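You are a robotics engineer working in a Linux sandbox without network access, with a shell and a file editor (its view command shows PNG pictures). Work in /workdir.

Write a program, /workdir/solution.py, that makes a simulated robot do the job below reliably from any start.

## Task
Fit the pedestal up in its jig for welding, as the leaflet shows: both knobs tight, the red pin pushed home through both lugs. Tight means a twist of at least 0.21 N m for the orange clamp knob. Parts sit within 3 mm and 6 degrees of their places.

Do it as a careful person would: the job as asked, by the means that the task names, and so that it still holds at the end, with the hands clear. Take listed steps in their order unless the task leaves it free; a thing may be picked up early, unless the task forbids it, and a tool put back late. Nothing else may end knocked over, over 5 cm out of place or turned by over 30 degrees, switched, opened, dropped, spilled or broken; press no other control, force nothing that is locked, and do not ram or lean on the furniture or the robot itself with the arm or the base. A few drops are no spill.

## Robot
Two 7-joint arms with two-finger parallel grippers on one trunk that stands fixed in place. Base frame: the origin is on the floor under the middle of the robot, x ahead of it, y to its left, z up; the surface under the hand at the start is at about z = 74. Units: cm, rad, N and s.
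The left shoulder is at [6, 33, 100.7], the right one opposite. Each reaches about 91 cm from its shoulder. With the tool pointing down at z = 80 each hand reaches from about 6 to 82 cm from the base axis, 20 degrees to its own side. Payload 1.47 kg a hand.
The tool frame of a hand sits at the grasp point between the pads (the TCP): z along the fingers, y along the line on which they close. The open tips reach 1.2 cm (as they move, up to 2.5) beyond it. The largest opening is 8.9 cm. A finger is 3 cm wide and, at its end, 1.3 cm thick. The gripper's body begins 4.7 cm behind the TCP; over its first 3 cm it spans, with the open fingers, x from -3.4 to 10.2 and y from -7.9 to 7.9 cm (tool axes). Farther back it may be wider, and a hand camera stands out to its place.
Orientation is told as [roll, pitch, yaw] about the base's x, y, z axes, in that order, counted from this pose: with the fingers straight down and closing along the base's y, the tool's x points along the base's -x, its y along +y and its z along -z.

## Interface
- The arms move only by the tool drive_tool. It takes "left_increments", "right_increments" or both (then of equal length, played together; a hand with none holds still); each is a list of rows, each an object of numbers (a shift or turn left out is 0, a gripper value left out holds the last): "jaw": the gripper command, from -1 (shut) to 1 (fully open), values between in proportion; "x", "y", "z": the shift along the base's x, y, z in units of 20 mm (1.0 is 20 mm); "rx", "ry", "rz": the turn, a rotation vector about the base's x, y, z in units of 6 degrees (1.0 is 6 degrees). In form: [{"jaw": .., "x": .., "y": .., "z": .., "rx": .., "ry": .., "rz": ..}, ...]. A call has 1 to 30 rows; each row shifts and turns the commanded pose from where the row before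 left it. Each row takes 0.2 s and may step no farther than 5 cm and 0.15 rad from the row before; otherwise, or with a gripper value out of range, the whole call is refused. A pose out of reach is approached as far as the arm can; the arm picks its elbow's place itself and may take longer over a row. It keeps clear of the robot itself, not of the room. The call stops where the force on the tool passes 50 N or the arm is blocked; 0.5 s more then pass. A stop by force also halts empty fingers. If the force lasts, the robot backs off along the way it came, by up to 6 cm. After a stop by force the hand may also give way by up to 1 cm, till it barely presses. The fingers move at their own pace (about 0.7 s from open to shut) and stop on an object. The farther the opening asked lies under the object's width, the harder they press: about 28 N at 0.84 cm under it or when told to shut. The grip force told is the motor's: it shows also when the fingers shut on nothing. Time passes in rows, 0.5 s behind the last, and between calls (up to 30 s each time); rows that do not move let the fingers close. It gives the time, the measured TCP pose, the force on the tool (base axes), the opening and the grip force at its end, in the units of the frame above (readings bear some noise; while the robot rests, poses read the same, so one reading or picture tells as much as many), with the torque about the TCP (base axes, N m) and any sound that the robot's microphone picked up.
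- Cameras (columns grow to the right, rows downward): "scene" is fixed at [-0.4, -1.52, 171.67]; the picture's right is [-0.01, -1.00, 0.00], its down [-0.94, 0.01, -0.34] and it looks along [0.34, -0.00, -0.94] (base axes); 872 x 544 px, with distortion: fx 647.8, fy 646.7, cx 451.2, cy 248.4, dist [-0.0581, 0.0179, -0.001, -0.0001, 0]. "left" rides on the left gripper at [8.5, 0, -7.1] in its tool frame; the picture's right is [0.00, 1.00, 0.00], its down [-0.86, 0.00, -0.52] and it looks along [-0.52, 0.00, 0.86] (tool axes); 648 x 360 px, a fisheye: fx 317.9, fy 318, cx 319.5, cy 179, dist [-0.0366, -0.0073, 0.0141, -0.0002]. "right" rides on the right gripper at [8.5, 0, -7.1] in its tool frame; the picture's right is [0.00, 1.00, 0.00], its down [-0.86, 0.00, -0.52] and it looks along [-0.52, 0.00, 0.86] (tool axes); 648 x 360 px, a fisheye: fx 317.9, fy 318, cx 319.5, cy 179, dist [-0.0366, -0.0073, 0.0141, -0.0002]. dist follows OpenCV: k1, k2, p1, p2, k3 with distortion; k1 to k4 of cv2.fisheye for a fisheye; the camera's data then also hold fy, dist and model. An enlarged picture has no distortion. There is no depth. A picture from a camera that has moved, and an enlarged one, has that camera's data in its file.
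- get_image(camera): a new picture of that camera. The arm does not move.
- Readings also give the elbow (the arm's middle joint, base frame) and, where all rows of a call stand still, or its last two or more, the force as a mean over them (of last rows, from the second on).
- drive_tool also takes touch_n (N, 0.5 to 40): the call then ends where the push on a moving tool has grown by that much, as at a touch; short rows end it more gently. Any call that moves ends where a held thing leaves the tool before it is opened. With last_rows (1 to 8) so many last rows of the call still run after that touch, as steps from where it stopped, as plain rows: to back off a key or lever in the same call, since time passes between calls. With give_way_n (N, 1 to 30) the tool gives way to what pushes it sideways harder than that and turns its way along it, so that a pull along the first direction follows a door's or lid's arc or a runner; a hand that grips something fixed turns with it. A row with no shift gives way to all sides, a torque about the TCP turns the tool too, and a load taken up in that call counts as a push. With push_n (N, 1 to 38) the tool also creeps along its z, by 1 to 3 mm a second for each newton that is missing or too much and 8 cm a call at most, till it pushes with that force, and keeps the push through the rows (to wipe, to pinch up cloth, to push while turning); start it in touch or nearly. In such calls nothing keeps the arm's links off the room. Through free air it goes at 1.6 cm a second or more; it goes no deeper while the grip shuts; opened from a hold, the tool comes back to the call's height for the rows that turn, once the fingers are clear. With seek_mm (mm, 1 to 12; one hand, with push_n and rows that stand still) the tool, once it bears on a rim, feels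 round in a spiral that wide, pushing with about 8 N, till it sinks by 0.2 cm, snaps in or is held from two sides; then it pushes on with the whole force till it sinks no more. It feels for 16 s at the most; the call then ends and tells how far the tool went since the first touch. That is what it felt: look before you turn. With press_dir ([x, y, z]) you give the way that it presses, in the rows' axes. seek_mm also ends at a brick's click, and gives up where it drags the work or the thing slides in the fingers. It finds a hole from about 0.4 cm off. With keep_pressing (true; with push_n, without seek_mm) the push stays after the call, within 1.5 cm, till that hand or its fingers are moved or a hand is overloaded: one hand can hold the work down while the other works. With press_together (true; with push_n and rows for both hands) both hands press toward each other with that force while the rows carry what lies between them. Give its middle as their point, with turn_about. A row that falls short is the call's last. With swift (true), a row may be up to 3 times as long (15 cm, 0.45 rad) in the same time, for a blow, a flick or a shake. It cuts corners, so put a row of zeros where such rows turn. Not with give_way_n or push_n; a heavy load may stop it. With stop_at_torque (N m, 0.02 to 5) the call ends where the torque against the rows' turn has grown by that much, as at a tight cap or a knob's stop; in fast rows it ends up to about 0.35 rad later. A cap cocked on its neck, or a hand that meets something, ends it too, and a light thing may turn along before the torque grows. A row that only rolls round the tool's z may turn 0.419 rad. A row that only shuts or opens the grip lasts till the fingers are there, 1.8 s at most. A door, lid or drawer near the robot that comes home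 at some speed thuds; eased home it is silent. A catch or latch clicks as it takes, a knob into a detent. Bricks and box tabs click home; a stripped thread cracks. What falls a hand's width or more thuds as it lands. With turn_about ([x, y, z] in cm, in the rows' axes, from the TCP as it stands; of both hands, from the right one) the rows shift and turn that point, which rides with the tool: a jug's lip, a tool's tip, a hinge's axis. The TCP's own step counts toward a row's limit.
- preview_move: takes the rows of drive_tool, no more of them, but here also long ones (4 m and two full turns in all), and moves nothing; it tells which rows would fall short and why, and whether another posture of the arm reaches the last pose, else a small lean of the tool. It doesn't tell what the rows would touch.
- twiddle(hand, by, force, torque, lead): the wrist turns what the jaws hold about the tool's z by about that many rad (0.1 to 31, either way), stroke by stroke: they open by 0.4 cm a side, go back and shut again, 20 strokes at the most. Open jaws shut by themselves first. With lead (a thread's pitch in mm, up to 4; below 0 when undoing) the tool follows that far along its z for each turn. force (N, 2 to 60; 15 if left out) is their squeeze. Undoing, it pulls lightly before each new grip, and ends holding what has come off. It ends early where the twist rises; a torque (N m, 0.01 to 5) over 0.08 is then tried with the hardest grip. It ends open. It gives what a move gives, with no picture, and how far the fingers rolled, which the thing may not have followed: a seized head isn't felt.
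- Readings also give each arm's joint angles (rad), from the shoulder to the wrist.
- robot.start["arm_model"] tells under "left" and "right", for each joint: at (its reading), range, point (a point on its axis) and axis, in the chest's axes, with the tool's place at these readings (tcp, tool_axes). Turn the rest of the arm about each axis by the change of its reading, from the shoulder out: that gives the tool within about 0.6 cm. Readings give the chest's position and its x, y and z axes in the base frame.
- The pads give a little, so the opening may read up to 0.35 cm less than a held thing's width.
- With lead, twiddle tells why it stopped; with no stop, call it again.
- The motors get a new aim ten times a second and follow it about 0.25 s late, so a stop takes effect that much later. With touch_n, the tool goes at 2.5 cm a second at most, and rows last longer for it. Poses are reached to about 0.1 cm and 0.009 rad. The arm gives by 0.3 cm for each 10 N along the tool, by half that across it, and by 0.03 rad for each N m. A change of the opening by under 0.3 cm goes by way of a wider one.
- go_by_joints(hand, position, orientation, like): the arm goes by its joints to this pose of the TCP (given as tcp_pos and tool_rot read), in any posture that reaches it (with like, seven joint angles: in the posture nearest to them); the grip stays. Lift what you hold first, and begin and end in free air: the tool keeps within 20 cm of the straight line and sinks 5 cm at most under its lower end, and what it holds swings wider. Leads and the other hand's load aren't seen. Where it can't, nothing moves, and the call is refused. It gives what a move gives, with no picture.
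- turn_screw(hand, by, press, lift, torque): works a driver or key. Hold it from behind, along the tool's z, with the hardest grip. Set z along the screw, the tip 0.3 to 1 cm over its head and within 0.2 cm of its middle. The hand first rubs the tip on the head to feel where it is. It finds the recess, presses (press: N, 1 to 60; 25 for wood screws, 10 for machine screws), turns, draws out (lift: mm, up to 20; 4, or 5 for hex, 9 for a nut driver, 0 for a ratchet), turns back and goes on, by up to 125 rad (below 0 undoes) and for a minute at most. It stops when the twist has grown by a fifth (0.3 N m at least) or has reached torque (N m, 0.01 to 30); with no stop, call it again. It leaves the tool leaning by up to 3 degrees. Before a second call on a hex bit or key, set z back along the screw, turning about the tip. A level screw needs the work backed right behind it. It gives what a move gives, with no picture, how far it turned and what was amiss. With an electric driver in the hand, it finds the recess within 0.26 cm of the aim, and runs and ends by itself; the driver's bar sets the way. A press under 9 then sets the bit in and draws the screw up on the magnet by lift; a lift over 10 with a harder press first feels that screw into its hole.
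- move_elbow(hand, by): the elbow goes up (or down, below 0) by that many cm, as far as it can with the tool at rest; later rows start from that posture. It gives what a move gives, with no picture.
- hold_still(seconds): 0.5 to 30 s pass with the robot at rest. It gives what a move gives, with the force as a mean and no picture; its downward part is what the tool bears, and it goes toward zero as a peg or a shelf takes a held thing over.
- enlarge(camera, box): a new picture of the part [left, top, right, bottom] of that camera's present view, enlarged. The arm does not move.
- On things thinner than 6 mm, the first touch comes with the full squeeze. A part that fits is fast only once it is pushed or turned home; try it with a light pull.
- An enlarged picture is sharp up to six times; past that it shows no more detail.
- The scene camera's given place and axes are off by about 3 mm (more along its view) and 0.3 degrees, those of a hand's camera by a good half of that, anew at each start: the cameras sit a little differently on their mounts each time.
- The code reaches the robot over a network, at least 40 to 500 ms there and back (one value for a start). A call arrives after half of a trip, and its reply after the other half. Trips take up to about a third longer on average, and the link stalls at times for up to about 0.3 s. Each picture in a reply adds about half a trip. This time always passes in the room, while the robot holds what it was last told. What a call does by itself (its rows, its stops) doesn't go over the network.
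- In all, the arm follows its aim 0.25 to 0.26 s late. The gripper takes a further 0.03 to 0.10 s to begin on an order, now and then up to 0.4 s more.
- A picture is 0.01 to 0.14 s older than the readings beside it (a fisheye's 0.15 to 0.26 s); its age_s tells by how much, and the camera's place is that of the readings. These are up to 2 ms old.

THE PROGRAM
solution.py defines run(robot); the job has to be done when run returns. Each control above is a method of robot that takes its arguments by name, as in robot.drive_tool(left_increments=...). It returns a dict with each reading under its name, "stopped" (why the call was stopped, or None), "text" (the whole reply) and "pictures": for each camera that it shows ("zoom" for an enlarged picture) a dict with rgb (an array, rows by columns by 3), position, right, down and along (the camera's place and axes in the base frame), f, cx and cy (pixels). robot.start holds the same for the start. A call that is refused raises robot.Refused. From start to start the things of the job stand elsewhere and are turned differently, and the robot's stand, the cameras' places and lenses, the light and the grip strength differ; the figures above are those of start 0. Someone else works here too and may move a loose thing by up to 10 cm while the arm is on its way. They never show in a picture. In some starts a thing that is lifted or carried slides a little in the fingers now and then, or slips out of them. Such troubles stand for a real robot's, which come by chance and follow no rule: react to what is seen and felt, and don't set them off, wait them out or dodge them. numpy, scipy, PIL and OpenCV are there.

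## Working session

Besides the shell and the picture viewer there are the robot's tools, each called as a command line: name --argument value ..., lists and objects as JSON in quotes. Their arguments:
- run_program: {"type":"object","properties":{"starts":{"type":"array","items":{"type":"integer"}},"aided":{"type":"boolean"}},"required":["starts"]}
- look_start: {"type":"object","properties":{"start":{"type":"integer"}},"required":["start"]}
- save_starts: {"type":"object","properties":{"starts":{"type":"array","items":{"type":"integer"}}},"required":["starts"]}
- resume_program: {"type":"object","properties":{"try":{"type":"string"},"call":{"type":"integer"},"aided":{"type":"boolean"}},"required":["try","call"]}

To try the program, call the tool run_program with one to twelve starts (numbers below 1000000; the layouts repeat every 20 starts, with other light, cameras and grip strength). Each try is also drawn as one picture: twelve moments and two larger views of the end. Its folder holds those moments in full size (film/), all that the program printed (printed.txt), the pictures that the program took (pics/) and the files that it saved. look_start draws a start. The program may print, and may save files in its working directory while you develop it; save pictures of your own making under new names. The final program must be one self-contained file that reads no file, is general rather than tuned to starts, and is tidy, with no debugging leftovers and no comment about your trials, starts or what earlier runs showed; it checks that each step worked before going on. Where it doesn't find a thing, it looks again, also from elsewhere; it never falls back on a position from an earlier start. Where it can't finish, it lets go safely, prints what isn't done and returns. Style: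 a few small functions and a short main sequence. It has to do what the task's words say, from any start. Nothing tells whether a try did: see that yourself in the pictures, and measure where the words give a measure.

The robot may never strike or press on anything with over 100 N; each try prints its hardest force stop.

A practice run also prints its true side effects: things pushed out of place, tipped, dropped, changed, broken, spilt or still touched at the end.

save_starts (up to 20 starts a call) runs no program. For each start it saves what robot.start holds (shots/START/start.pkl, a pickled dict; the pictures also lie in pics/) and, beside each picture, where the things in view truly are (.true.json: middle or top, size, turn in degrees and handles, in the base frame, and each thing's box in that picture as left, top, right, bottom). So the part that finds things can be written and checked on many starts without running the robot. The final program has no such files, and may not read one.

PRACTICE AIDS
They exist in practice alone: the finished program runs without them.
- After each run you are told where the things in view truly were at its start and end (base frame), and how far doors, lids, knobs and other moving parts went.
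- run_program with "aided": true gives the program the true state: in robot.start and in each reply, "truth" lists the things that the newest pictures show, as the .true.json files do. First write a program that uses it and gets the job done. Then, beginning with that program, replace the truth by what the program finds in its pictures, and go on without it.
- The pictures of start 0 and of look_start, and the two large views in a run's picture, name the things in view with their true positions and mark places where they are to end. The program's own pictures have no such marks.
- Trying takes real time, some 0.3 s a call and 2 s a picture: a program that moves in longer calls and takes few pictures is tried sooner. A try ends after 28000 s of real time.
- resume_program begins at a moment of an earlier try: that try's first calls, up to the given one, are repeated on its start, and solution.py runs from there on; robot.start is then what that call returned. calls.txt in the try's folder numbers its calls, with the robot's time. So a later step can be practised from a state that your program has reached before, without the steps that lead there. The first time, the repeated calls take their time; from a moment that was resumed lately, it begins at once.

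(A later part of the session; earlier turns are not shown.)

```bash
cd /workdir && cat src/60_grips.py src/65_pick.py src/70_job.py
```

```text
# ---------------------------------------------------------------- choosing a grip

Grip = namedtuple("Grip", "pose width cost")
Grasp = namedtuple("Grasp", "arm grip tool")
GAP = 0.9
APPROACH = 5.0


def grip_at(tips, approach, closing, width, cost=0.0, lean=0.0, roll=0.0):
    """The grip whose shut fingertips have their middle at tips, all in the part's frame."""
    axes = np.c_[np.cross(closing, approach), closing, approach]
    pose = frame(tips, axes) @ turn(Y, lean) @ turn(X, roll) @ shift(z=-tip_reach(width))
    return Grip(pose, width, cost + 3 * abs(lean) + 8 * abs(roll))


def spread(step, count):
    return [k * step for k in range(-count, count + 1)]


@functools.lru_cache(None)
def grips(kind):
    """The grips with which a part can be put into its place."""
    if kind in ("foot plate", "top plate"):
        return [grip_at((x, 0, z), -Z, Y, 5.8, 0.3 * abs(x) + cost, lean, roll)
                for x in spread(1.0, 5 if kind == "foot plate" else 3) for lean in spread(0.2, 1)
                for roll in spread(0.1, 1) for z, cost in ((-0.55, 0), (-0.35, 0.2), (-0.23, 0.4))]
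    if kind == "knob":
        return [grip_at((0, 0, z), -Z, Y, 3.15, cost) for z, cost in ((1.0, 0), (1.7, 0.5), (2.2, 1))]
    if kind == "pin":
        return [grip_at((x, 0, 1.75), X, Y, 2.35, cost) for x, cost in ((1.2, 0), (0.7, 0.5))]
    if kind == "rib":
        return [grip_at((0, 2.4, 0), -Y, X, 5.8)]
    thickness, level = (0.5, 2.8) if kind == "web" else (0.6, 1.6)
    return [grip_at((0, level, 0), -Y, Z, thickness)]


def grip_is_clear(cell, part, tool, width):
    """Whether the fingers can come in along their axis and shut."""
    opened = [(tool @ shift(z=-back), width + GAP) for back in (0, 1, 2.5, APPROACH)]
    return all(cell.hand_is_clear(pose, opening, part) for pose, opening in opened + [(tool, width)])


def seating(cell, arm, part, grip, seat):
    """Of the part's alike poses in its seat, the one that suits the arm best with this grip, or None."""
    options = []
    for pose in (seat @ symmetry for symmetry in SYMMETRIES[part.kind]):
        tool = pose @ grip.pose
        joints = cell.posture(arm, tool) if tool[2, 2] < -0.85 else None
        if joints is not None:
            options.append((abs(joints[6]) + 40 * (1 + tool[2, 2]), pose))
    for _, pose in sorted(options, key=lambda option: option[0]):
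        if grip_is_clear(cell, part, pose @ grip.pose, grip.width):
            return pose
    return None


def grasps(cell, part, seat, arms):
    """The grasps of the part where it lies with which it can also be put into its seat, the best first."""
    options = []
    for grip, symmetry, aside in itertools.product(grips(part.kind), SYMMETRIES[part.kind], spread(0.27, 1)):
        tool = part.pose @ symmetry @ grip.pose @ shift(y=aside)
        for arm in arms if tool[2, 2] < -0.7 else ():
            awkward = 8 * (1 + tool[2, 2]) - 0.15 * tool[:3, 0] @ arm.aim[:3, 0] + 1.5 * (arm.hand == "left")
            options.append((grip.cost + 3 * abs(aside) + awkward, Grasp(arm, grip, tool)))
    for _, (arm, grip, tool) in sorted(options, key=lambda option: option[0]):
        if grip_is_clear(cell, part, tool, grip.width) \
                and all(cell.posture(arm, tool @ shift(z=-back)) is not None for back in (0, APPROACH)) \
                and seating(cell, arm, part, grip, seat) is not None:
            yield Grasp(arm, grip, tool)


def go_over(cell, part, options):
    """Brings a hand over the first of the grasps that it can get to."""
    for grasp in itertools.islice(options, 30):
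        if try_travel(cell, grasp.arm, grasp.tool @ shift(z=-APPROACH)):
            return grasp
    raise Trouble(f"there is no way to grasp the {part.kind}")


# ---------------------------------------------------------------- picking a part up

SEEN = 0.45


def heading_of(pose):
    return tool_angles(pose)[2]


def view_radius(part):
    return part.shape.radius + 1.5


def fit_at_rest(cell, part, views, reach):
    """Fits a loose part. One that lies about level is set level on what is under it. Returns its support."""
    seen = fit(part, views, reach, screens=cell.things)
    upward = part.pose[2, :3]
    vertical = np.abs(upward) == np.abs(upward).max()
    middle = frame(part.middle())
    level = middle @ frame(axes=tipping(part.pose[:3, :3] @ (upward * vertical), Z)) @ inverse(middle) @ part.pose
    points = transform(level, part.shape.edges[:, :3])
    rises = [rise for rise in np.arange(-0.6, 0.5, 0.02) if cell.is_clear(points + rise * Z, -0.12, part)]
    if np.abs(points - part.points())[:, 2].max() > 0.17 or not rises or rises[0] == -0.6:
        part.pose = shift(z=max(TABLE_Z - part.points()[:, 2].min(), 0)) @ part.pose
        return seen
    part.pose = shift(z=rises[0] + 0.11) @ level
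    return fit(part, views, 0.15, sliding(part.pose), cell.things)


def locate(cell, arm, part, heading):
    """Measures a loose part from two sides. Returns the pictures."""
    arm.set_opening(OPEN)
    views = [go_and_look(cell, arm, part.middle(), view_radius(part), heading + change, 0.6) for change in (-1.1, 1.1)]
    seen = fit_at_rest(cell, part, views, 0.4)
    note("located", part.kind, part.middle(), seen)
    keep(cell, "loc", part, views)
    if seen < SEEN:
        raise Lost(part, f"the {part.kind} is not where it was")
    return views


def find_again(cell, part):
    if part in cell.things:
        cell.things.remove(part)
        search(cell, part.kind, np.r_[part.middle()[:2], TABLE_Z])


def way_to_room(cell, part):
    """The shortest free slide after which the fingers have room on all sides of the part."""
    points, others = part.points()[::4], [thing for thing in cell.things if thing is not part]
    for room, distance, heading in itertools.product((2.3, 1.2), (1.5, 2.5, 4, 6), ROUND[::2]):
        way = distance * heading[:3, 0]
        on_table = (part.middle() + way)[0] > cell.corner[0] + 3
        if on_table and not any(thing.touches(points + way, room) or thing.touches(points + way / 2, -0.2) for thing in others):
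            return way
    raise Trouble(f"there is no room to grasp the {part.kind}")


def drag_free(cell, arm, part):
    """Presses the shut fingertips on a part that is hemmed in and drags it out."""
    way = way_to_room(cell, part)
    above = np.r_[part.middle()[:2], part.points()[:, 2].max() + tip_reach(0)]
    tools = [tool_pose(above, (0, 0, heading)) for heading in spread(QUARTER / 2, 4)]
    tools = [tool for tool in tools if cell.posture(arm, tool) is not None
             and all(cell.hand_is_clear(frame(share * way) @ tool, 0, part) for share in (0, 0.5, 1))]
    go_over(cell, part, (Grasp(arm, None, tool) for tool in sorted(tools, key=lambda tool: mismatch(tool, arm.pose))))
    arm.set_opening(0)
    arm.move(arm.aim @ shift(z=APPROACH + 1.5), 0.5, touch_n=3)
    arm.drive([arm.aim] * 4 + line(arm.aim, frame(way + 0.3 * unit(way)) @ arm.aim, 0.3), push_n=10)
    note("dragged", way, arm.pose[:3, 3], arm.readings[arm.hand + "_force"])
    arm.move(arm.aim @ shift(z=-APPROACH), 1.0)
    part.pose = frame(way) @ part.pose


def take(part, grasp):
    """Comes in from over the grasp and shuts the fingers on the part."""
    arm, grip, tool = grasp
    note("grasp", arm.hand, grip.cost, tool_angles(tool))
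    arm.set_opening(grip.width + GAP)
    stopped = arm.move(tool, 0.5, touch_n=6)
    error = offset(tool, arm.pose) * (1, 0, 1, 0, 1, 0)
    note("down", offset(tool, arm.pose), stopped)
    if error[2] < -0.25:
        raise Trouble(f"the fingers met something beside the {part.kind}")
    arm.set_opening(max(grip.width - 1.0, 0))
    note("shut", arm.width, offset(tool, arm.pose))
    if abs(arm.width - grip.width) > 0.35:
        raise Trouble(f"the fingers missed the {part.kind}")
    arm.load, arm.grip, arm.origin = part, grip._replace(pose=grip.pose @ twist(error)), part.pose


def release(arm):
    arm.load = None
    arm.set_opening(min(arm.width + GAP, OPEN))
    arm.move(arm.aim @ shift(z=-APPROACH), 1.0, touch_n=15)
    arm.set_opening(OPEN)


def put_back(cell, arm):
    """Sets the held part down where it was taken from."""
    tool = arm.origin @ arm.grip.pose
    travel(cell, arm, shift(z=2.5) @ tool)
    arm.move(shift(z=-0.2) @ tool, 0.25, touch_n=6)
    release(arm)


def pick_up(cell, part, seat):
    """Lifts the part with a grip that suits its seat. Returns the arm that holds it."""
    grasp = next(grasps(cell, part, seat, cell.arms), None)
    arm = grasp.arm if grasp else cell.arms[int(part.middle()[1] > 0)]
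    views = locate(cell, arm, part, heading_of(grasp.tool if grasp else arm.pose))
    if not next(grasps(cell, part, seat, cell.arms), None):
        drag_free(cell, arm, part)
        views = locate(cell, arm, part, heading_of(arm.pose))
    arm = go_over(cell, part, grasps(cell, part, seat, cell.arms)).arm
    views.append(cell.look(arm, part.middle(), view_radius(part)))
    fit_at_rest(cell, part, views, 0.15)
    note("over", part.kind, part.middle(), support(part, views[-1:], cell.things))
    keep(cell, "pick", part, views)
    if support(part, views[-1:], cell.things) < SEEN - 0.1:
        raise Lost(part, f"the {part.kind} is not where it was")
    take(part, go_over(cell, part, grasps(cell, part, seat, [arm])))
    arm.move(shift(z=2.5) @ arm.aim, 0.7)
    return arm


# ---------------------------------------------------------------- the job

DECK = 2 * PLATE + WEB_HEIGHT
PLACES = [("foot plate", shift(z=PLATE / 2)),
          *[("knob", shift(s * STUD_X, 0, PLATE)) for s in BOTH],
          *[("web", shift(0, s * WEB_Y, PLATE) @ STANDING) for s in BOTH],
          *[("rib", shift(s * RIB_X, 0, PLATE) @ ACROSS) for s in BOTH],
          ("top plate", shift(z=DECK - PLATE / 2)),
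          *[("lug", shift(s * LUG_X, 0, DECK) @ ACROSS) for s in BOTH],
          ("pin", shift(-LUG_X - 0.3, 0, DECK + EYE_HEIGHT) @ turn(Y, -QUARTER))]
RESTS_ON = {"web": "foot plate", "rib": "web", "top plate": "web", "lug": "top plate", "pin": "lug"}
ENGAGEMENT = {"foot plate": STUD_HEIGHT, "knob": STUD_HEIGHT - PLATE, "web": TAB, "rib": WEB_HEIGHT,
              "top plate": TAB, "lug": TAB, "pin": PIN_LENGTH}
THREAD_LENGTH, TIGHT_TORQUE, MAX_SETBACKS = 0.9, 0.3, 5
ASIDE = [(0, 0), (0, 0), (0.12, 0), (-0.12, 0), (0, 0.12), (0, -0.12), (0.2, 0.2), (-0.2, -0.2)]


def seat_for(cell, kind, place):
    """Where the part belongs, going by the measured poses of the parts that take it."""
    design = cell.jig.pose @ place
    errors = [offset(design, thing.pose @ inverse(thing.place) @ place)
              for thing in cell.fitted() if thing.kind == RESTS_ON.get(kind)]
    return design @ twist(np.mean(errors, 0)) if errors else design


def way_out(cell, kind):
    """Axes whose z is the direction in which a part leaves its seat."""
    return (cell.jig.pose @ turn(Y, -QUARTER * (kind == "pin")))[:3, :3]


def watch(cell, arm, point, radius):
    """Pictures of a place on the jig from the hand that works and from the other one."""
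    observer = cell.other(arm)
    go_to_view(cell, observer, transform(cell.jig.pose, (0, 0, 5)), -0.8 * observer.side, 0.95, 36.0, True)
    return [cell.look(each, point, radius) for each in (observer, arm)]


def measure_load(cell, arm):
    """Finds how the part sits in the fingers, where it may have slid."""
    part = arm.load
    views = watch(cell, arm, part.middle(), view_radius(part))
    axes, before = np.abs(arm.grip.pose[:3, :3]), part.pose
    for reach in (0.25, 0.6, 1.2):
        part.pose = before
        seen = fit(part, views, reach, np.r_[axes @ (2 * reach, 0.05, 2 * reach), axes @ (0.05, reach, 0.02)], cell.things)
        note("in hand", part.kind, offset(before, part.pose), seen)
        if seen > SEEN:
            arm.grip = arm.grip._replace(pose=inverse(part.pose) @ arm.pose)
            break
    keep(cell, "held", part, views)


def slide_pin(arm, seat, axes, unloaded, end):
    """Slides the pin in short steps till it stands out by end. False if it jams.

    It is steered to ride lightly on the floor of the eyes, so that it neither lifts nor cocks a lug.
    """
    way, jams = np.sign(end - (arm.load.pose - seat)[:3, 3] @ axes[:, 2]), 0
    for _ in range(30):
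        out, force = (arm.load.pose - seat)[:3, 3] @ axes[:, 2], (arm.mean_force() - unloaded) @ axes
        note("pin", round(out, 2), force.round(1))
        if way * (out - end) > -0.06:
            return True
        jammed = abs(force[2]) > 3.5
        jams += jammed
        if jams > 2:
            break
        aside = np.clip(0.025 * (force[:2] - (1.5 * (out < PIN_LENGTH - 0.7), 0)), -0.06, 0.06)
        step = way * (-0.5 if jammed else min(0.5, abs(out - end)))
        arm.move(frame(axes @ (*aside, step)) @ arm.aim, 0.125, touch_n=6)
    return False


def push_pin(arm, seat, axes):
    """Pushes the pin home and eases off, which sets the first lug upright again; or draws it out if it jams."""
    unloaded = arm.mean_force()
    if slide_pin(arm, seat, axes, unloaded, -0.17):
        return slide_pin(arm, seat, axes, unloaded, 0.04)
    if not slide_pin(arm, seat, axes, unloaded, PIN_LENGTH + 0.3):
        raise Trouble("the pin is stuck")
    return False


def lower(arm, tool):
    """Lowers the tool till its load bears on something. Whether it got down to the given pose."""
    stopped = arm.move(shift(z=-0.1) @ tool, 0.25, touch_n=8)
    note("lowered", (arm.pose - tool)[:3, 3], stopped and stopped[:30], arm.readings[arm.hand + "_force"], arm.readings[arm.hand + "_ft_torque"])
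    return arm.pose[2, 3] - tool[2, 3] < 0.25


def insert(cell, arm, seat):
    """Feels the held part into its seat. Where it meets a rim it backs off, is measured anew and aimed aside."""
    kind, axes = arm.load.kind, way_out(cell, arm.load.kind)
    if seat is None:
        raise Trouble(f"the {kind} cannot be set down with this grip")
    levels = ENGAGEMENT[kind] + 1.2, ENGAGEMENT[kind] + 0.3, THREAD_LENGTH * (kind == "knob")
    travel(cell, arm, frame(axes[:, 2] * levels[0]) @ seat @ arm.grip.pose)
    for aside in ASIDE:
        measure_load(cell, arm)
        over, near, end = (frame(axes @ (*aside, out)) @ seat @ arm.grip.pose for out in levels)
        arm.move(over, 0.7)
        arm.move(near, 0.5, touch_n=8)
        if push_pin(arm, seat, axes) if kind == "pin" else lower(arm, end):
            return
        arm.move(over, 0.7)
    raise Trouble(f"the {kind} does not go into its place")


def tighten(arm):
    arm.load = None
    for _ in range(5):
        reply = arm.call("twiddle", hand=arm.hand, by=31.0, force=15.0, torque=TIGHT_TORQUE, lead=PITCH_MM)
        arm.aim = arm.pose
        note("twiddle", reply["stopped"], reply["fingers rolled"], arm.pose[:3, 3])
        if "twist" in (reply["stopped"] or ""):
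            return
    raise Trouble("the knob does not get tight")


def seating_error(cell, part, seat, views):
    """Fits the part near the seat. Returns its support and how far off it is, as a share of what may pass."""
    part.pose = seat
    seen = fit(part, views, 0.15, (0.2, 0.2, 0.2, 0.05, 0.05, 0.05), cell.things)
    note("placed", part.kind, offset(seat, part.pose), seen)
    return seen, np.abs(offset(seat, part.pose) / (0.28, 0.28, 0.28, 0.1, 0.1, 0.1)).max()


def fit_part(cell, kind, place):
    seat = seat_for(cell, kind, place)
    part = min(cell.loose(kind), key=lambda thing: mismatch(thing.pose, seat), default=None) or search(cell, kind)
    arm = pick_up(cell, part, seat)
    insert(cell, arm, seating(cell, arm, part, arm.grip, seat))
    if kind == "knob":
        tighten(arm)
    release(arm)
    views = watch(cell, arm, transform(seat, part.shape.middle), view_radius(part))
    seen, error = seating_error(cell, part, seat, views)
    keep(cell, "placed", part, views)
    if seen < SEEN or error > 1:
        raise Lost(part, f"the {kind} does not sit in its place")
    part.place = place


def inspect(cell):
    """Checks the pedestal from four sides. Parts that have left their places count as loose again."""
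    middle = transform(cell.jig.pose, (0, 0, 4))
    views = [go_and_look(cell, arm, middle, 12, arm.side * heading, slant, 30.0) for arm in cell.arms
             for heading, slant in ((-0.7, 0.85), (-2.3, 0.6))]
    for part in cell.fitted():
        seen, error = seating_error(cell, part, cell.jig.pose @ part.place, views)
        if seen < SEEN - 0.15 or error > 1.5:
            part.place = None
    keep(cell, "inspect", None, views)


def free_hands(cell):
    """Puts back what is held, and draws the hands away from whatever they are near."""
    for arm in cell.arms:
        if arm.load:
            put_back(cell, arm)
        elif not passes(cell, arm, arm.pose):
            release(arm)


def still_to_fit(cell):
    return [(kind, place) for kind, place in PLACES if not any(part.place is place for part in cell.things)]


def assemble(cell):
    """Fits the parts in the leaflet's order, and takes stock after each setback and at the end."""
    setback = None
    for _ in range(MAX_SETBACKS):
        try:
            if setback:
                free_hands(cell)
            if isinstance(setback, Lost):
                find_again(cell, setback.part)
            if setback and cell.fitted():
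                inspect(cell)
            while still_to_fit(cell):
                fit_part(cell, *still_to_fit(cell)[0])
            inspect(cell)
            if not still_to_fit(cell):
                return
            setback = None
        except Trouble as trouble:
            note("SETBACK", trouble)
            setback = trouble
    raise setback or Trouble("parts do not stay in their places")


def run(robot):
    cell = Cell(robot)
    try:
        survey(cell)
        assemble(cell)
    except (Trouble, robot.Refused) as trouble:
        print(f"Stopped: {trouble}. Not fitted: {', '.join(kind for kind, _ in still_to_fit(cell))}.")
    with contextlib.suppress(Trouble, robot.Refused):
        free_hands(cell)
    for arm in cell.arms:
        with contextlib.suppress(Trouble, robot.Refused):
            park(cell, arm)
```

```bash
cd /workdir && cat build.py hooks.py n.sh show.py off.py t10.py e_survey.py; ls runs; du -sh runs; df -h . | tail -1
```

```text
"""build.py [final] [key=value ...]"""
import glob,re,sys
src=''.join(open(f).read() for f in sorted(glob.glob('/workdir/src/[0-9]*.py')))
if 'final' in sys.argv:
    src=''.join(l for l in src.splitlines(True) if not re.match(r'\s*(note|keep)\(',l))
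else:
    opt={a.split('=')[0]:eval(a.split('=')[1]) if a.split('=')[1][0].isdigit() and not a.startswith('run') else a.split('=')[1] for a in sys.argv[1:]}
    if 'run' in opt:
        d=glob.glob(f"/workdir/runs/{opt['run']}*")[0]; opt['resume']=f"{d}/state_{opt['part']:02d}.pkl"
        opt['call']=int([l for l in open(d+'/notes.txt') if l.rstrip().endswith(f"checkpoint {opt['part']}")][0].split()[0][1:]); print(d,opt['call'])
    src+=f'\nOPTIONS = {opt!r}\n'+open('/workdir/hooks.py').read()+(open('/workdir/'+opt['exp']).read() if 'exp' in opt else '')
open('/workdir/solution.py','w').write(src); compile(src,'solution.py','exec')

# ======== development hooks (not part of the final program)
import pickle as _pk, time as _time, os as _os
np.set_printoptions(precision=3, suppress=True, linewidth=200)
_S = {"n": 0, "k": 0, "cell": None, "log": None}
def note(*a):
    c = _S["cell"]
    if _S["log"] is None: _S["log"] = open("notes.txt", "w")
    f = lambda x: ("%.3f" % x) if isinstance(x, float) else str(np.array(x)) if isinstance(x, (list, tuple, np.ndarray)) else str(x).replace("\n", " | ")
    print("#%d t%.0f c%.0f" % (_S["n"], c.arms[0].readings["t"] if c else 0, _time.process_time()), *map(f, a), file=_S["log"], flush=True)
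def _pack(t):
    return dict(kind=t.kind, pose=t.pose.copy(), place=t.place, box=None if t.kind in SHAPES else [(p.low, p.high) for p in t.shape.prisms])
def keep(cell, tag, part, views):
    _S["k"] += 1
    d = dict(tag=tag, call=_S["n"], part=cell.things.index(part) if part in cell.things else None, things=[_pack(t) for t in cell.things], truth=cell.arms[0].readings.get("truth"),
             views=[dict(rgb=cv2.imencode(".jpg", v.rgb, [1, 97, cv2.IMWRITE_JPEG_SAMPLING_FACTOR, cv2.IMWRITE_JPEG_SAMPLING_FACTOR_444])[1], given=v.given, mount=v.mount.copy(), f=v.focal, c=v.centre, screens=[_pack(t) for t in v.screens]) for v in views])
    _pk.dump(d, open("k%03d_%s_%s.pkl" % (_S["k"], tag, part.kind.split()[0] if part else ""), "wb"))
def checkpoint(cell, index):
    _pk.dump(dict(things=[_pack(t) for t in cell.things], mounts=[a.mount for a in cell.arms], start=_S["start"], index=index, corner=cell.corner), open("state_%02d.pkl" % index, "wb")); note("checkpoint", index)
class _Counting:
    def __init__(s, robot): s.r = robot; s.start = robot.start; s.Refused = robot.Refused
    def __getattr__(s, name):
        def call(**k):
            r = getattr(s.r, name)(**k); _S["n"] += 1; return r
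        return call
_init = Cell.__init__
def _cell_init(self, robot):
    _init(self, robot); _S["cell"] = self
Cell.__init__ = _cell_init
_run = run
def run(robot):
    import traceback
    robot = _Counting(robot)
    try:
        count = [0]
        if OPTIONS.get("resume"):
            st = _pk.load(open(OPTIONS["resume"], "rb")); now = robot.start; robot.start = st["start"]; _S["start"] = st["start"]; _S["n"] = OPTIONS["call"]; count[0] = st["index"]
            def _resumed(cell):
                cell.arms[0].readings.update({k: v for k, v in now.items() if k != "pictures"}); cell.corner = st.get("corner", np.array([20., -58]))
                for a, m in zip(cell.arms, st["mounts"]): a.mount[:] = m; a.aim = a.pose
                for d in st["things"]:
                    t = Thing(d["kind"], d["pose"], d["box"] and Shape(*[block(*b) for b in d["box"]])); cell.things.append(t)
                    if d["place"] is not None: t.place = min((p for k, p in PLACES if k == t.kind), key=lambda p: mismatch(p, d["place"]))
                    if t.kind == "jig": cell.jig = t
            globals()["survey"] = _resumed
        else:
            _S["start"] = {k: v for k, v in robot.start.items() if k != "truth"}
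        del PLACES[OPTIONS.get("until", 99):]
        _fit_part = fit_part
        def _fp(cell, *a):
            checkpoint(cell, count[0]); count[0] += 1
            return _fit_part(cell, *a)
        globals()["fit_part"] = _fp
        _run(robot); note("END")
    except Exception:
        note("EXC", traceback.format_exc()[-900:]); print(traceback.format_exc()[-300:])
#!/bin/bash
# n.sh RUN [egrep-exclude]
for f in /workdir/runs/$1*/notes.txt; do echo "== $(basename $(dirname $f))"; grep -Ev " (${2:-drive|travel|checkpoint}) " $f | sed 's/  */ /g; s/\[ /[/g' | cut -c1-${3:-220}; done
import sys
from off import *
ims=[]
for pat in sys.argv[2:]:
  for f in sorted(glob.glob(f'runs/{sys.argv[1]}*/k*{pat}*.pkl')):
    p,V,T,d=kept(f); print(f)
    ims+=[draw(v,[p] if p else [t for t in T if t.kind!='wall'],T) for v in V]
n=len(ims); cols=2 if n<=4 else 3 if n<=9 else 4 if n<=16 else 5; contact(ims,cols,min(648,1944//cols))
import pickle,glob,time
from sheet import sheet as contact
exec(''.join(open(f).read() for f in sorted(glob.glob('/workdir/src/[0-9]*.py'))))
np.set_printoptions(precision=3,suppress=True,linewidth=170)
def draw(view,things,screens=(),up=1,crop=None):
    im=cv2.resize(view.rgb,None,fx=up,fy=up,interpolation=cv2.INTER_CUBIC)
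    allp=[]
    for t in things:
        e=sights(t,[view],screens)[0][1]; p,px,d,n=view.contour(t.pose,e); _,_,g,w,s=view.match(t.pose,e,.03)
        ok=w*np.exp(-.5*(g/np.hypot(.04,.7*s))**2)>.5; allp.append(px)
        for (u,v),o in zip((px+.5)*up-.5,ok): cv2.circle(im,(int(u*16),int(v*16)),14,(0,255,0) if o else (255,0,255),-1,cv2.LINE_AA,4)
    if crop and len(allp[0]):
        p=np.vstack(allp)*up; c=(p.min(0)+p.max(0))/2; r=int((p.max(0)-p.min(0)).max()/2*crop)
        im=cv2.getRectSubPix(im,(2*r,2*r),tuple(map(float,c)))
    return im
def note(*a): pass
def keep(*a): pass
def unpack(d):
    t=Thing(d['kind'],d['pose'],d['box'] and Shape(*[block(*b) for b in d['box']])); t.place=d['place']; return t
def kept(f):
    d=pickle.load(open(glob.glob(f)[0],'rb')); T=[unpack(t) for t in d['things']]; V=[]
    for v in d['views']:
        g=v['given']; V.append(View(dict(rgb=cv2.imdecode(v['rgb'],1),position=g[:3,3],right=g[:3,0],down=g[:3,1],along=g[:3,2],f=v['f'],cx=v['c'][0],cy=v['c'][1]),v['mount'],[unpack(t) for t in v['screens']]))
    return (None if d['part'] is None else T[d['part']]),V,T,d
def fake_cell(T,start=2):
    class R: pass
    r=R(); r.start=pickle.load(open(f'/workdir/shots/{start}/start.pkl','rb')); c=Cell(r); c.things=T; c.corner=np.array([20.,-58]); c.jig=[t for t in T if t.kind=='jig'][0]; return c
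import off,sys
from off import *
off.note=lambda *a: print('%.0f'%time.process_time(),*[round(float(x),2) if isinstance(x,(float,np.floating)) else x for x in a])
def test(run,show=True):
    p,V,T,d=kept(f'runs/{run}*/k001*'); _,W,_,_=kept(f'runs/{run}*/k*_jig*')
    cell=fake_cell([Thing('jig',np.eye(4))]); off.look_over_table=lambda *a:V
    L=glob.glob(f'runs/{run}*/k*leaflet*')
    if L: off.go_and_look=lambda *a:kept(L[0])[1][0]
    else: off.find_leaflet=lambda c:None
    find_jig(cell); print(cell.corner)
    for v,w in zip(V,(W[-1],W[-1],W[0],W[0])): v.mount=w.mount
    find_parts(cell,V)
    contact([draw(v,cell.things,cell.things) for v in V],2,648)
test(sys.argv[1])

def find_parts(cell, views): pass
def assemble(cell): pass
002_start2
003_start2
004_start2
005_start0
005_start13
005_start16
005_start7
006_start2
007_start2
008_start2
009_start2
010_start2
011_start2
012_start2
013_start2
014_start2
015_start2
016_start2
017_start2
018_start2
019_start0
019_start1
019_start3
019_start4
019_start5
019_start6
020_start0
021_start0
021_start1
021_start11
021_start3
021_start4
021_start8
831M	runs
/dev/vda        252G  2.3G   79G   3% /
```

View /workdir/start0/pics/000_scene.png

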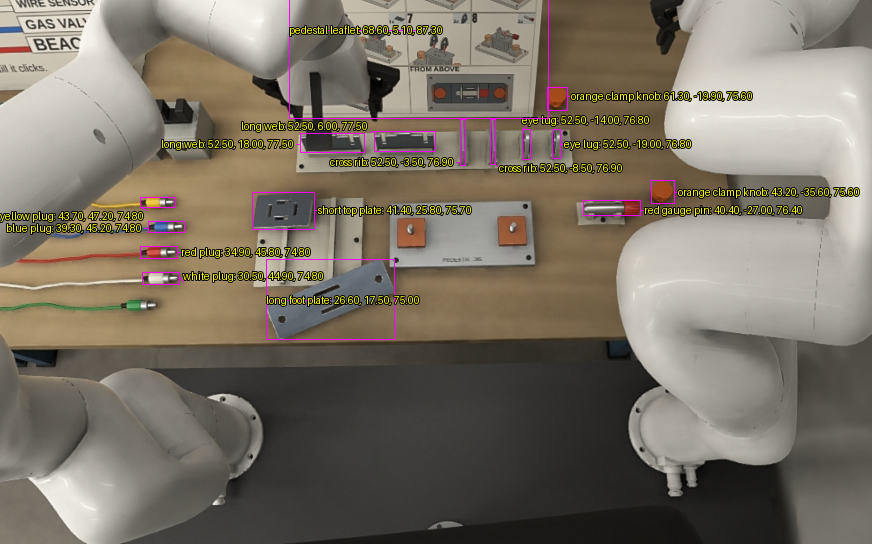

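```bash
cd /workdir && ./n.sh 019 "drive|travel|checkpoint|find|located|over|grasp|down|shut|twiddle|jig|rack|leaflet|clutter|pin|placed|in hand|lowered" 200 | head -60; ls runs/019_start5 | head -80 | tr '\n' ' '
```

```text
== 019_start0
#3 t8 c1 preview left every row is in reach
#7 t14 c1 preview left every row is in reach
#11 t18 c1 preview right every row is in reach
#15 t25 c1 preview right every row is in reach
#19 t29 c22 preview right every row is in reach
#24 t60 c22 preview right right hand would fall short: row 9 (row 9: the arm would meet the other arm; short by 1.4 cm and 0.122 rad; no clear posture reaches the last pose from here; it does with the
#25 t60 c22 preview left every row is in reach
#28 t66 c22 preview right every row is in reach
#32 t71 c22 preview right every row is in reach
#36 t77 c22 preview right every row is in reach
#40 t83 c23 preview left every row is in reach
#44 t90 c23 preview left left hand would fall short: row 5, 6, 7, 8, 9, 10, 11 (row 5: the arm would meet the other arm; short by 1.2 cm and 0.122 rad; no clear posture reaches the last pose from here
#45 t90 c23 preview right every row is in reach
#48 t98 c23 preview left every row is in reach
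#52 t103 c23 preview left every row is in reach
#56 t110 c23 preview left every row is in reach
#61 t147 c75 preview right right hand would fall short: row 7, 8, 9, 10, 11, 12, 13, 14, 15, 16, 17, 18, 19 (row 7: the arm would meet the other arm; short by 1.9 cm and 0.122 rad; another posture of 
#62 t147 c75 preview left every row is in reach
#65 t157 c75 preview right every row is in reach
#70 t168 c76 preview right every row is in reach
#75 t179 c78 preview right every row is in reach
#79 t186 c79 preview right every row is in reach
#85 t197 c80 preview right every row is in reach
#87 t204 c80 preview left every row is in reach
#104 t229 c81 preview right every row is in reach
#108 t234 c81 preview right every row is in reach
#109 t240 c81 t: 239.6 | left_tcp_pos: [27.74, 13.24, 99.75] | left_tool_rot: [0.0, -0.447, -1.049] | left_force: [-0.7, -0.6, 0.5] | left_ft_torque: [0.01, -0.03, 0.01] | left_width: 8.86 | left_gras
#109 t240 c81 SETBACK the right arm did not arrive
#110 t240 c81 preview right every row is in reach
#115 t249 c81 preview right every row is in reach
#119 t254 c81 preview left every row is in reach
#124 t268 c82 preview left every row is in reach
#130 t283 c83 preview right every row is in reach
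#134 t290 c84 preview left every row is in reach
#137 t296 c84 preview right every row is in reach
#141 t305 c86 preview right every row is in reach
#145 t310 c88 preview right every row is in reach
#151 t321 c88 preview right every row is in reach
#153 t324 c88 preview left every row is in reach
#173 t510 c89 preview right every row is in reach
#177 t515 c90 preview right every row is in reach
#181 t522 c91 preview right every row is in reach
#185 t528 c93 preview right every row is in reach
#191 t538 c93 preview right every row is in reach
#211 t724 c94 preview right every row is in reach
#215 t729 c94 preview right every row is in reach
#219 t736 c95 preview right every row is in reach
#223 t743 c97 preview right every row is in reach
#229 t753 c97 preview right every row is in reach
#302 t836 c101 preview right every row is in reach
#306 t843 c101 preview right every row is in reach
#311 t853 c103 preview right every row is in reach
#315 t860 c105 preview right every row is in reach
#321 t871 c105 preview right every row is in reach
#386 t949 c110 SETBACK the web does not go into its place
#387 t949 c110 preview right every row is in reach
#393 t962 c110 preview right every row is in reach
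#398 t971 c110 preview right every row is in reach
#402 t976 c110 preview left every row is in reach
calls.txt film film.png k001_survey_.pkl k002_jig_jig.pkl k003_found_.pkl k004_loc_foot.pkl k005_pick_foot.pkl k006_held_foot.pkl k007_placed_foot.pkl k008_loc_knob.pkl k009_pick_knob.pkl k010_held_knob.pkl k011_placed_knob.pkl k012_loc_knob.pkl k013_pick_knob.pkl k014_held_knob.pkl k015_held_knob.pkl k016_placed_knob.pkl k017_loc_web.pkl k018_pick_web.pkl k019_held_web.pkl k020_held_web.pkl k021_placed_web.pkl k022_loc_web.pkl k023_pick_web.pkl k024_held_web.pkl k025_placed_web.pkl k026_loc_rib.pkl k027_pick_rib.pkl k028_held_rib.pkl k029_placed_rib.pkl k030_loc_rib.pkl k031_pick_rib.pkl k032_held_rib.pkl k033_placed_rib.pkl k034_loc_top.pkl k035_pick_top.pkl k036_held_top.pkl k037_placed_top.pkl k038_loc_lug.pkl k039_pick_lug.pkl k040_held_lug.pkl k041_placed_lug.pkl k042_loc_lug.pkl k043_pick_lug.pkl k044_held_lug.pkl k045_placed_lug.pkl k046_loc_pin.pkl k047_pick_pin.pkl k048_held_pin.pkl k049_held_pin.pkl k050_inspect_.pkl k051_loc_lug.pkl k052_search_.pkl k053_inspect_.pkl k054_loc_lug.pkl k055_search_.pkl k056_inspect_.pkl k057_loc_lug.pkl k058_inspect_.pkl k059_loc_lug.pkl notes.txt pics printed.txt solution.py state_00.pkl state_01.pkl state_02.pkl state_03.pkl state_04.pkl state_05.pkl state_06.pkl state_07.pkl state_08.pkl state_09.pkl state_10.pkl state_11.pkl state_12.pkl state_13.pkl 
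```

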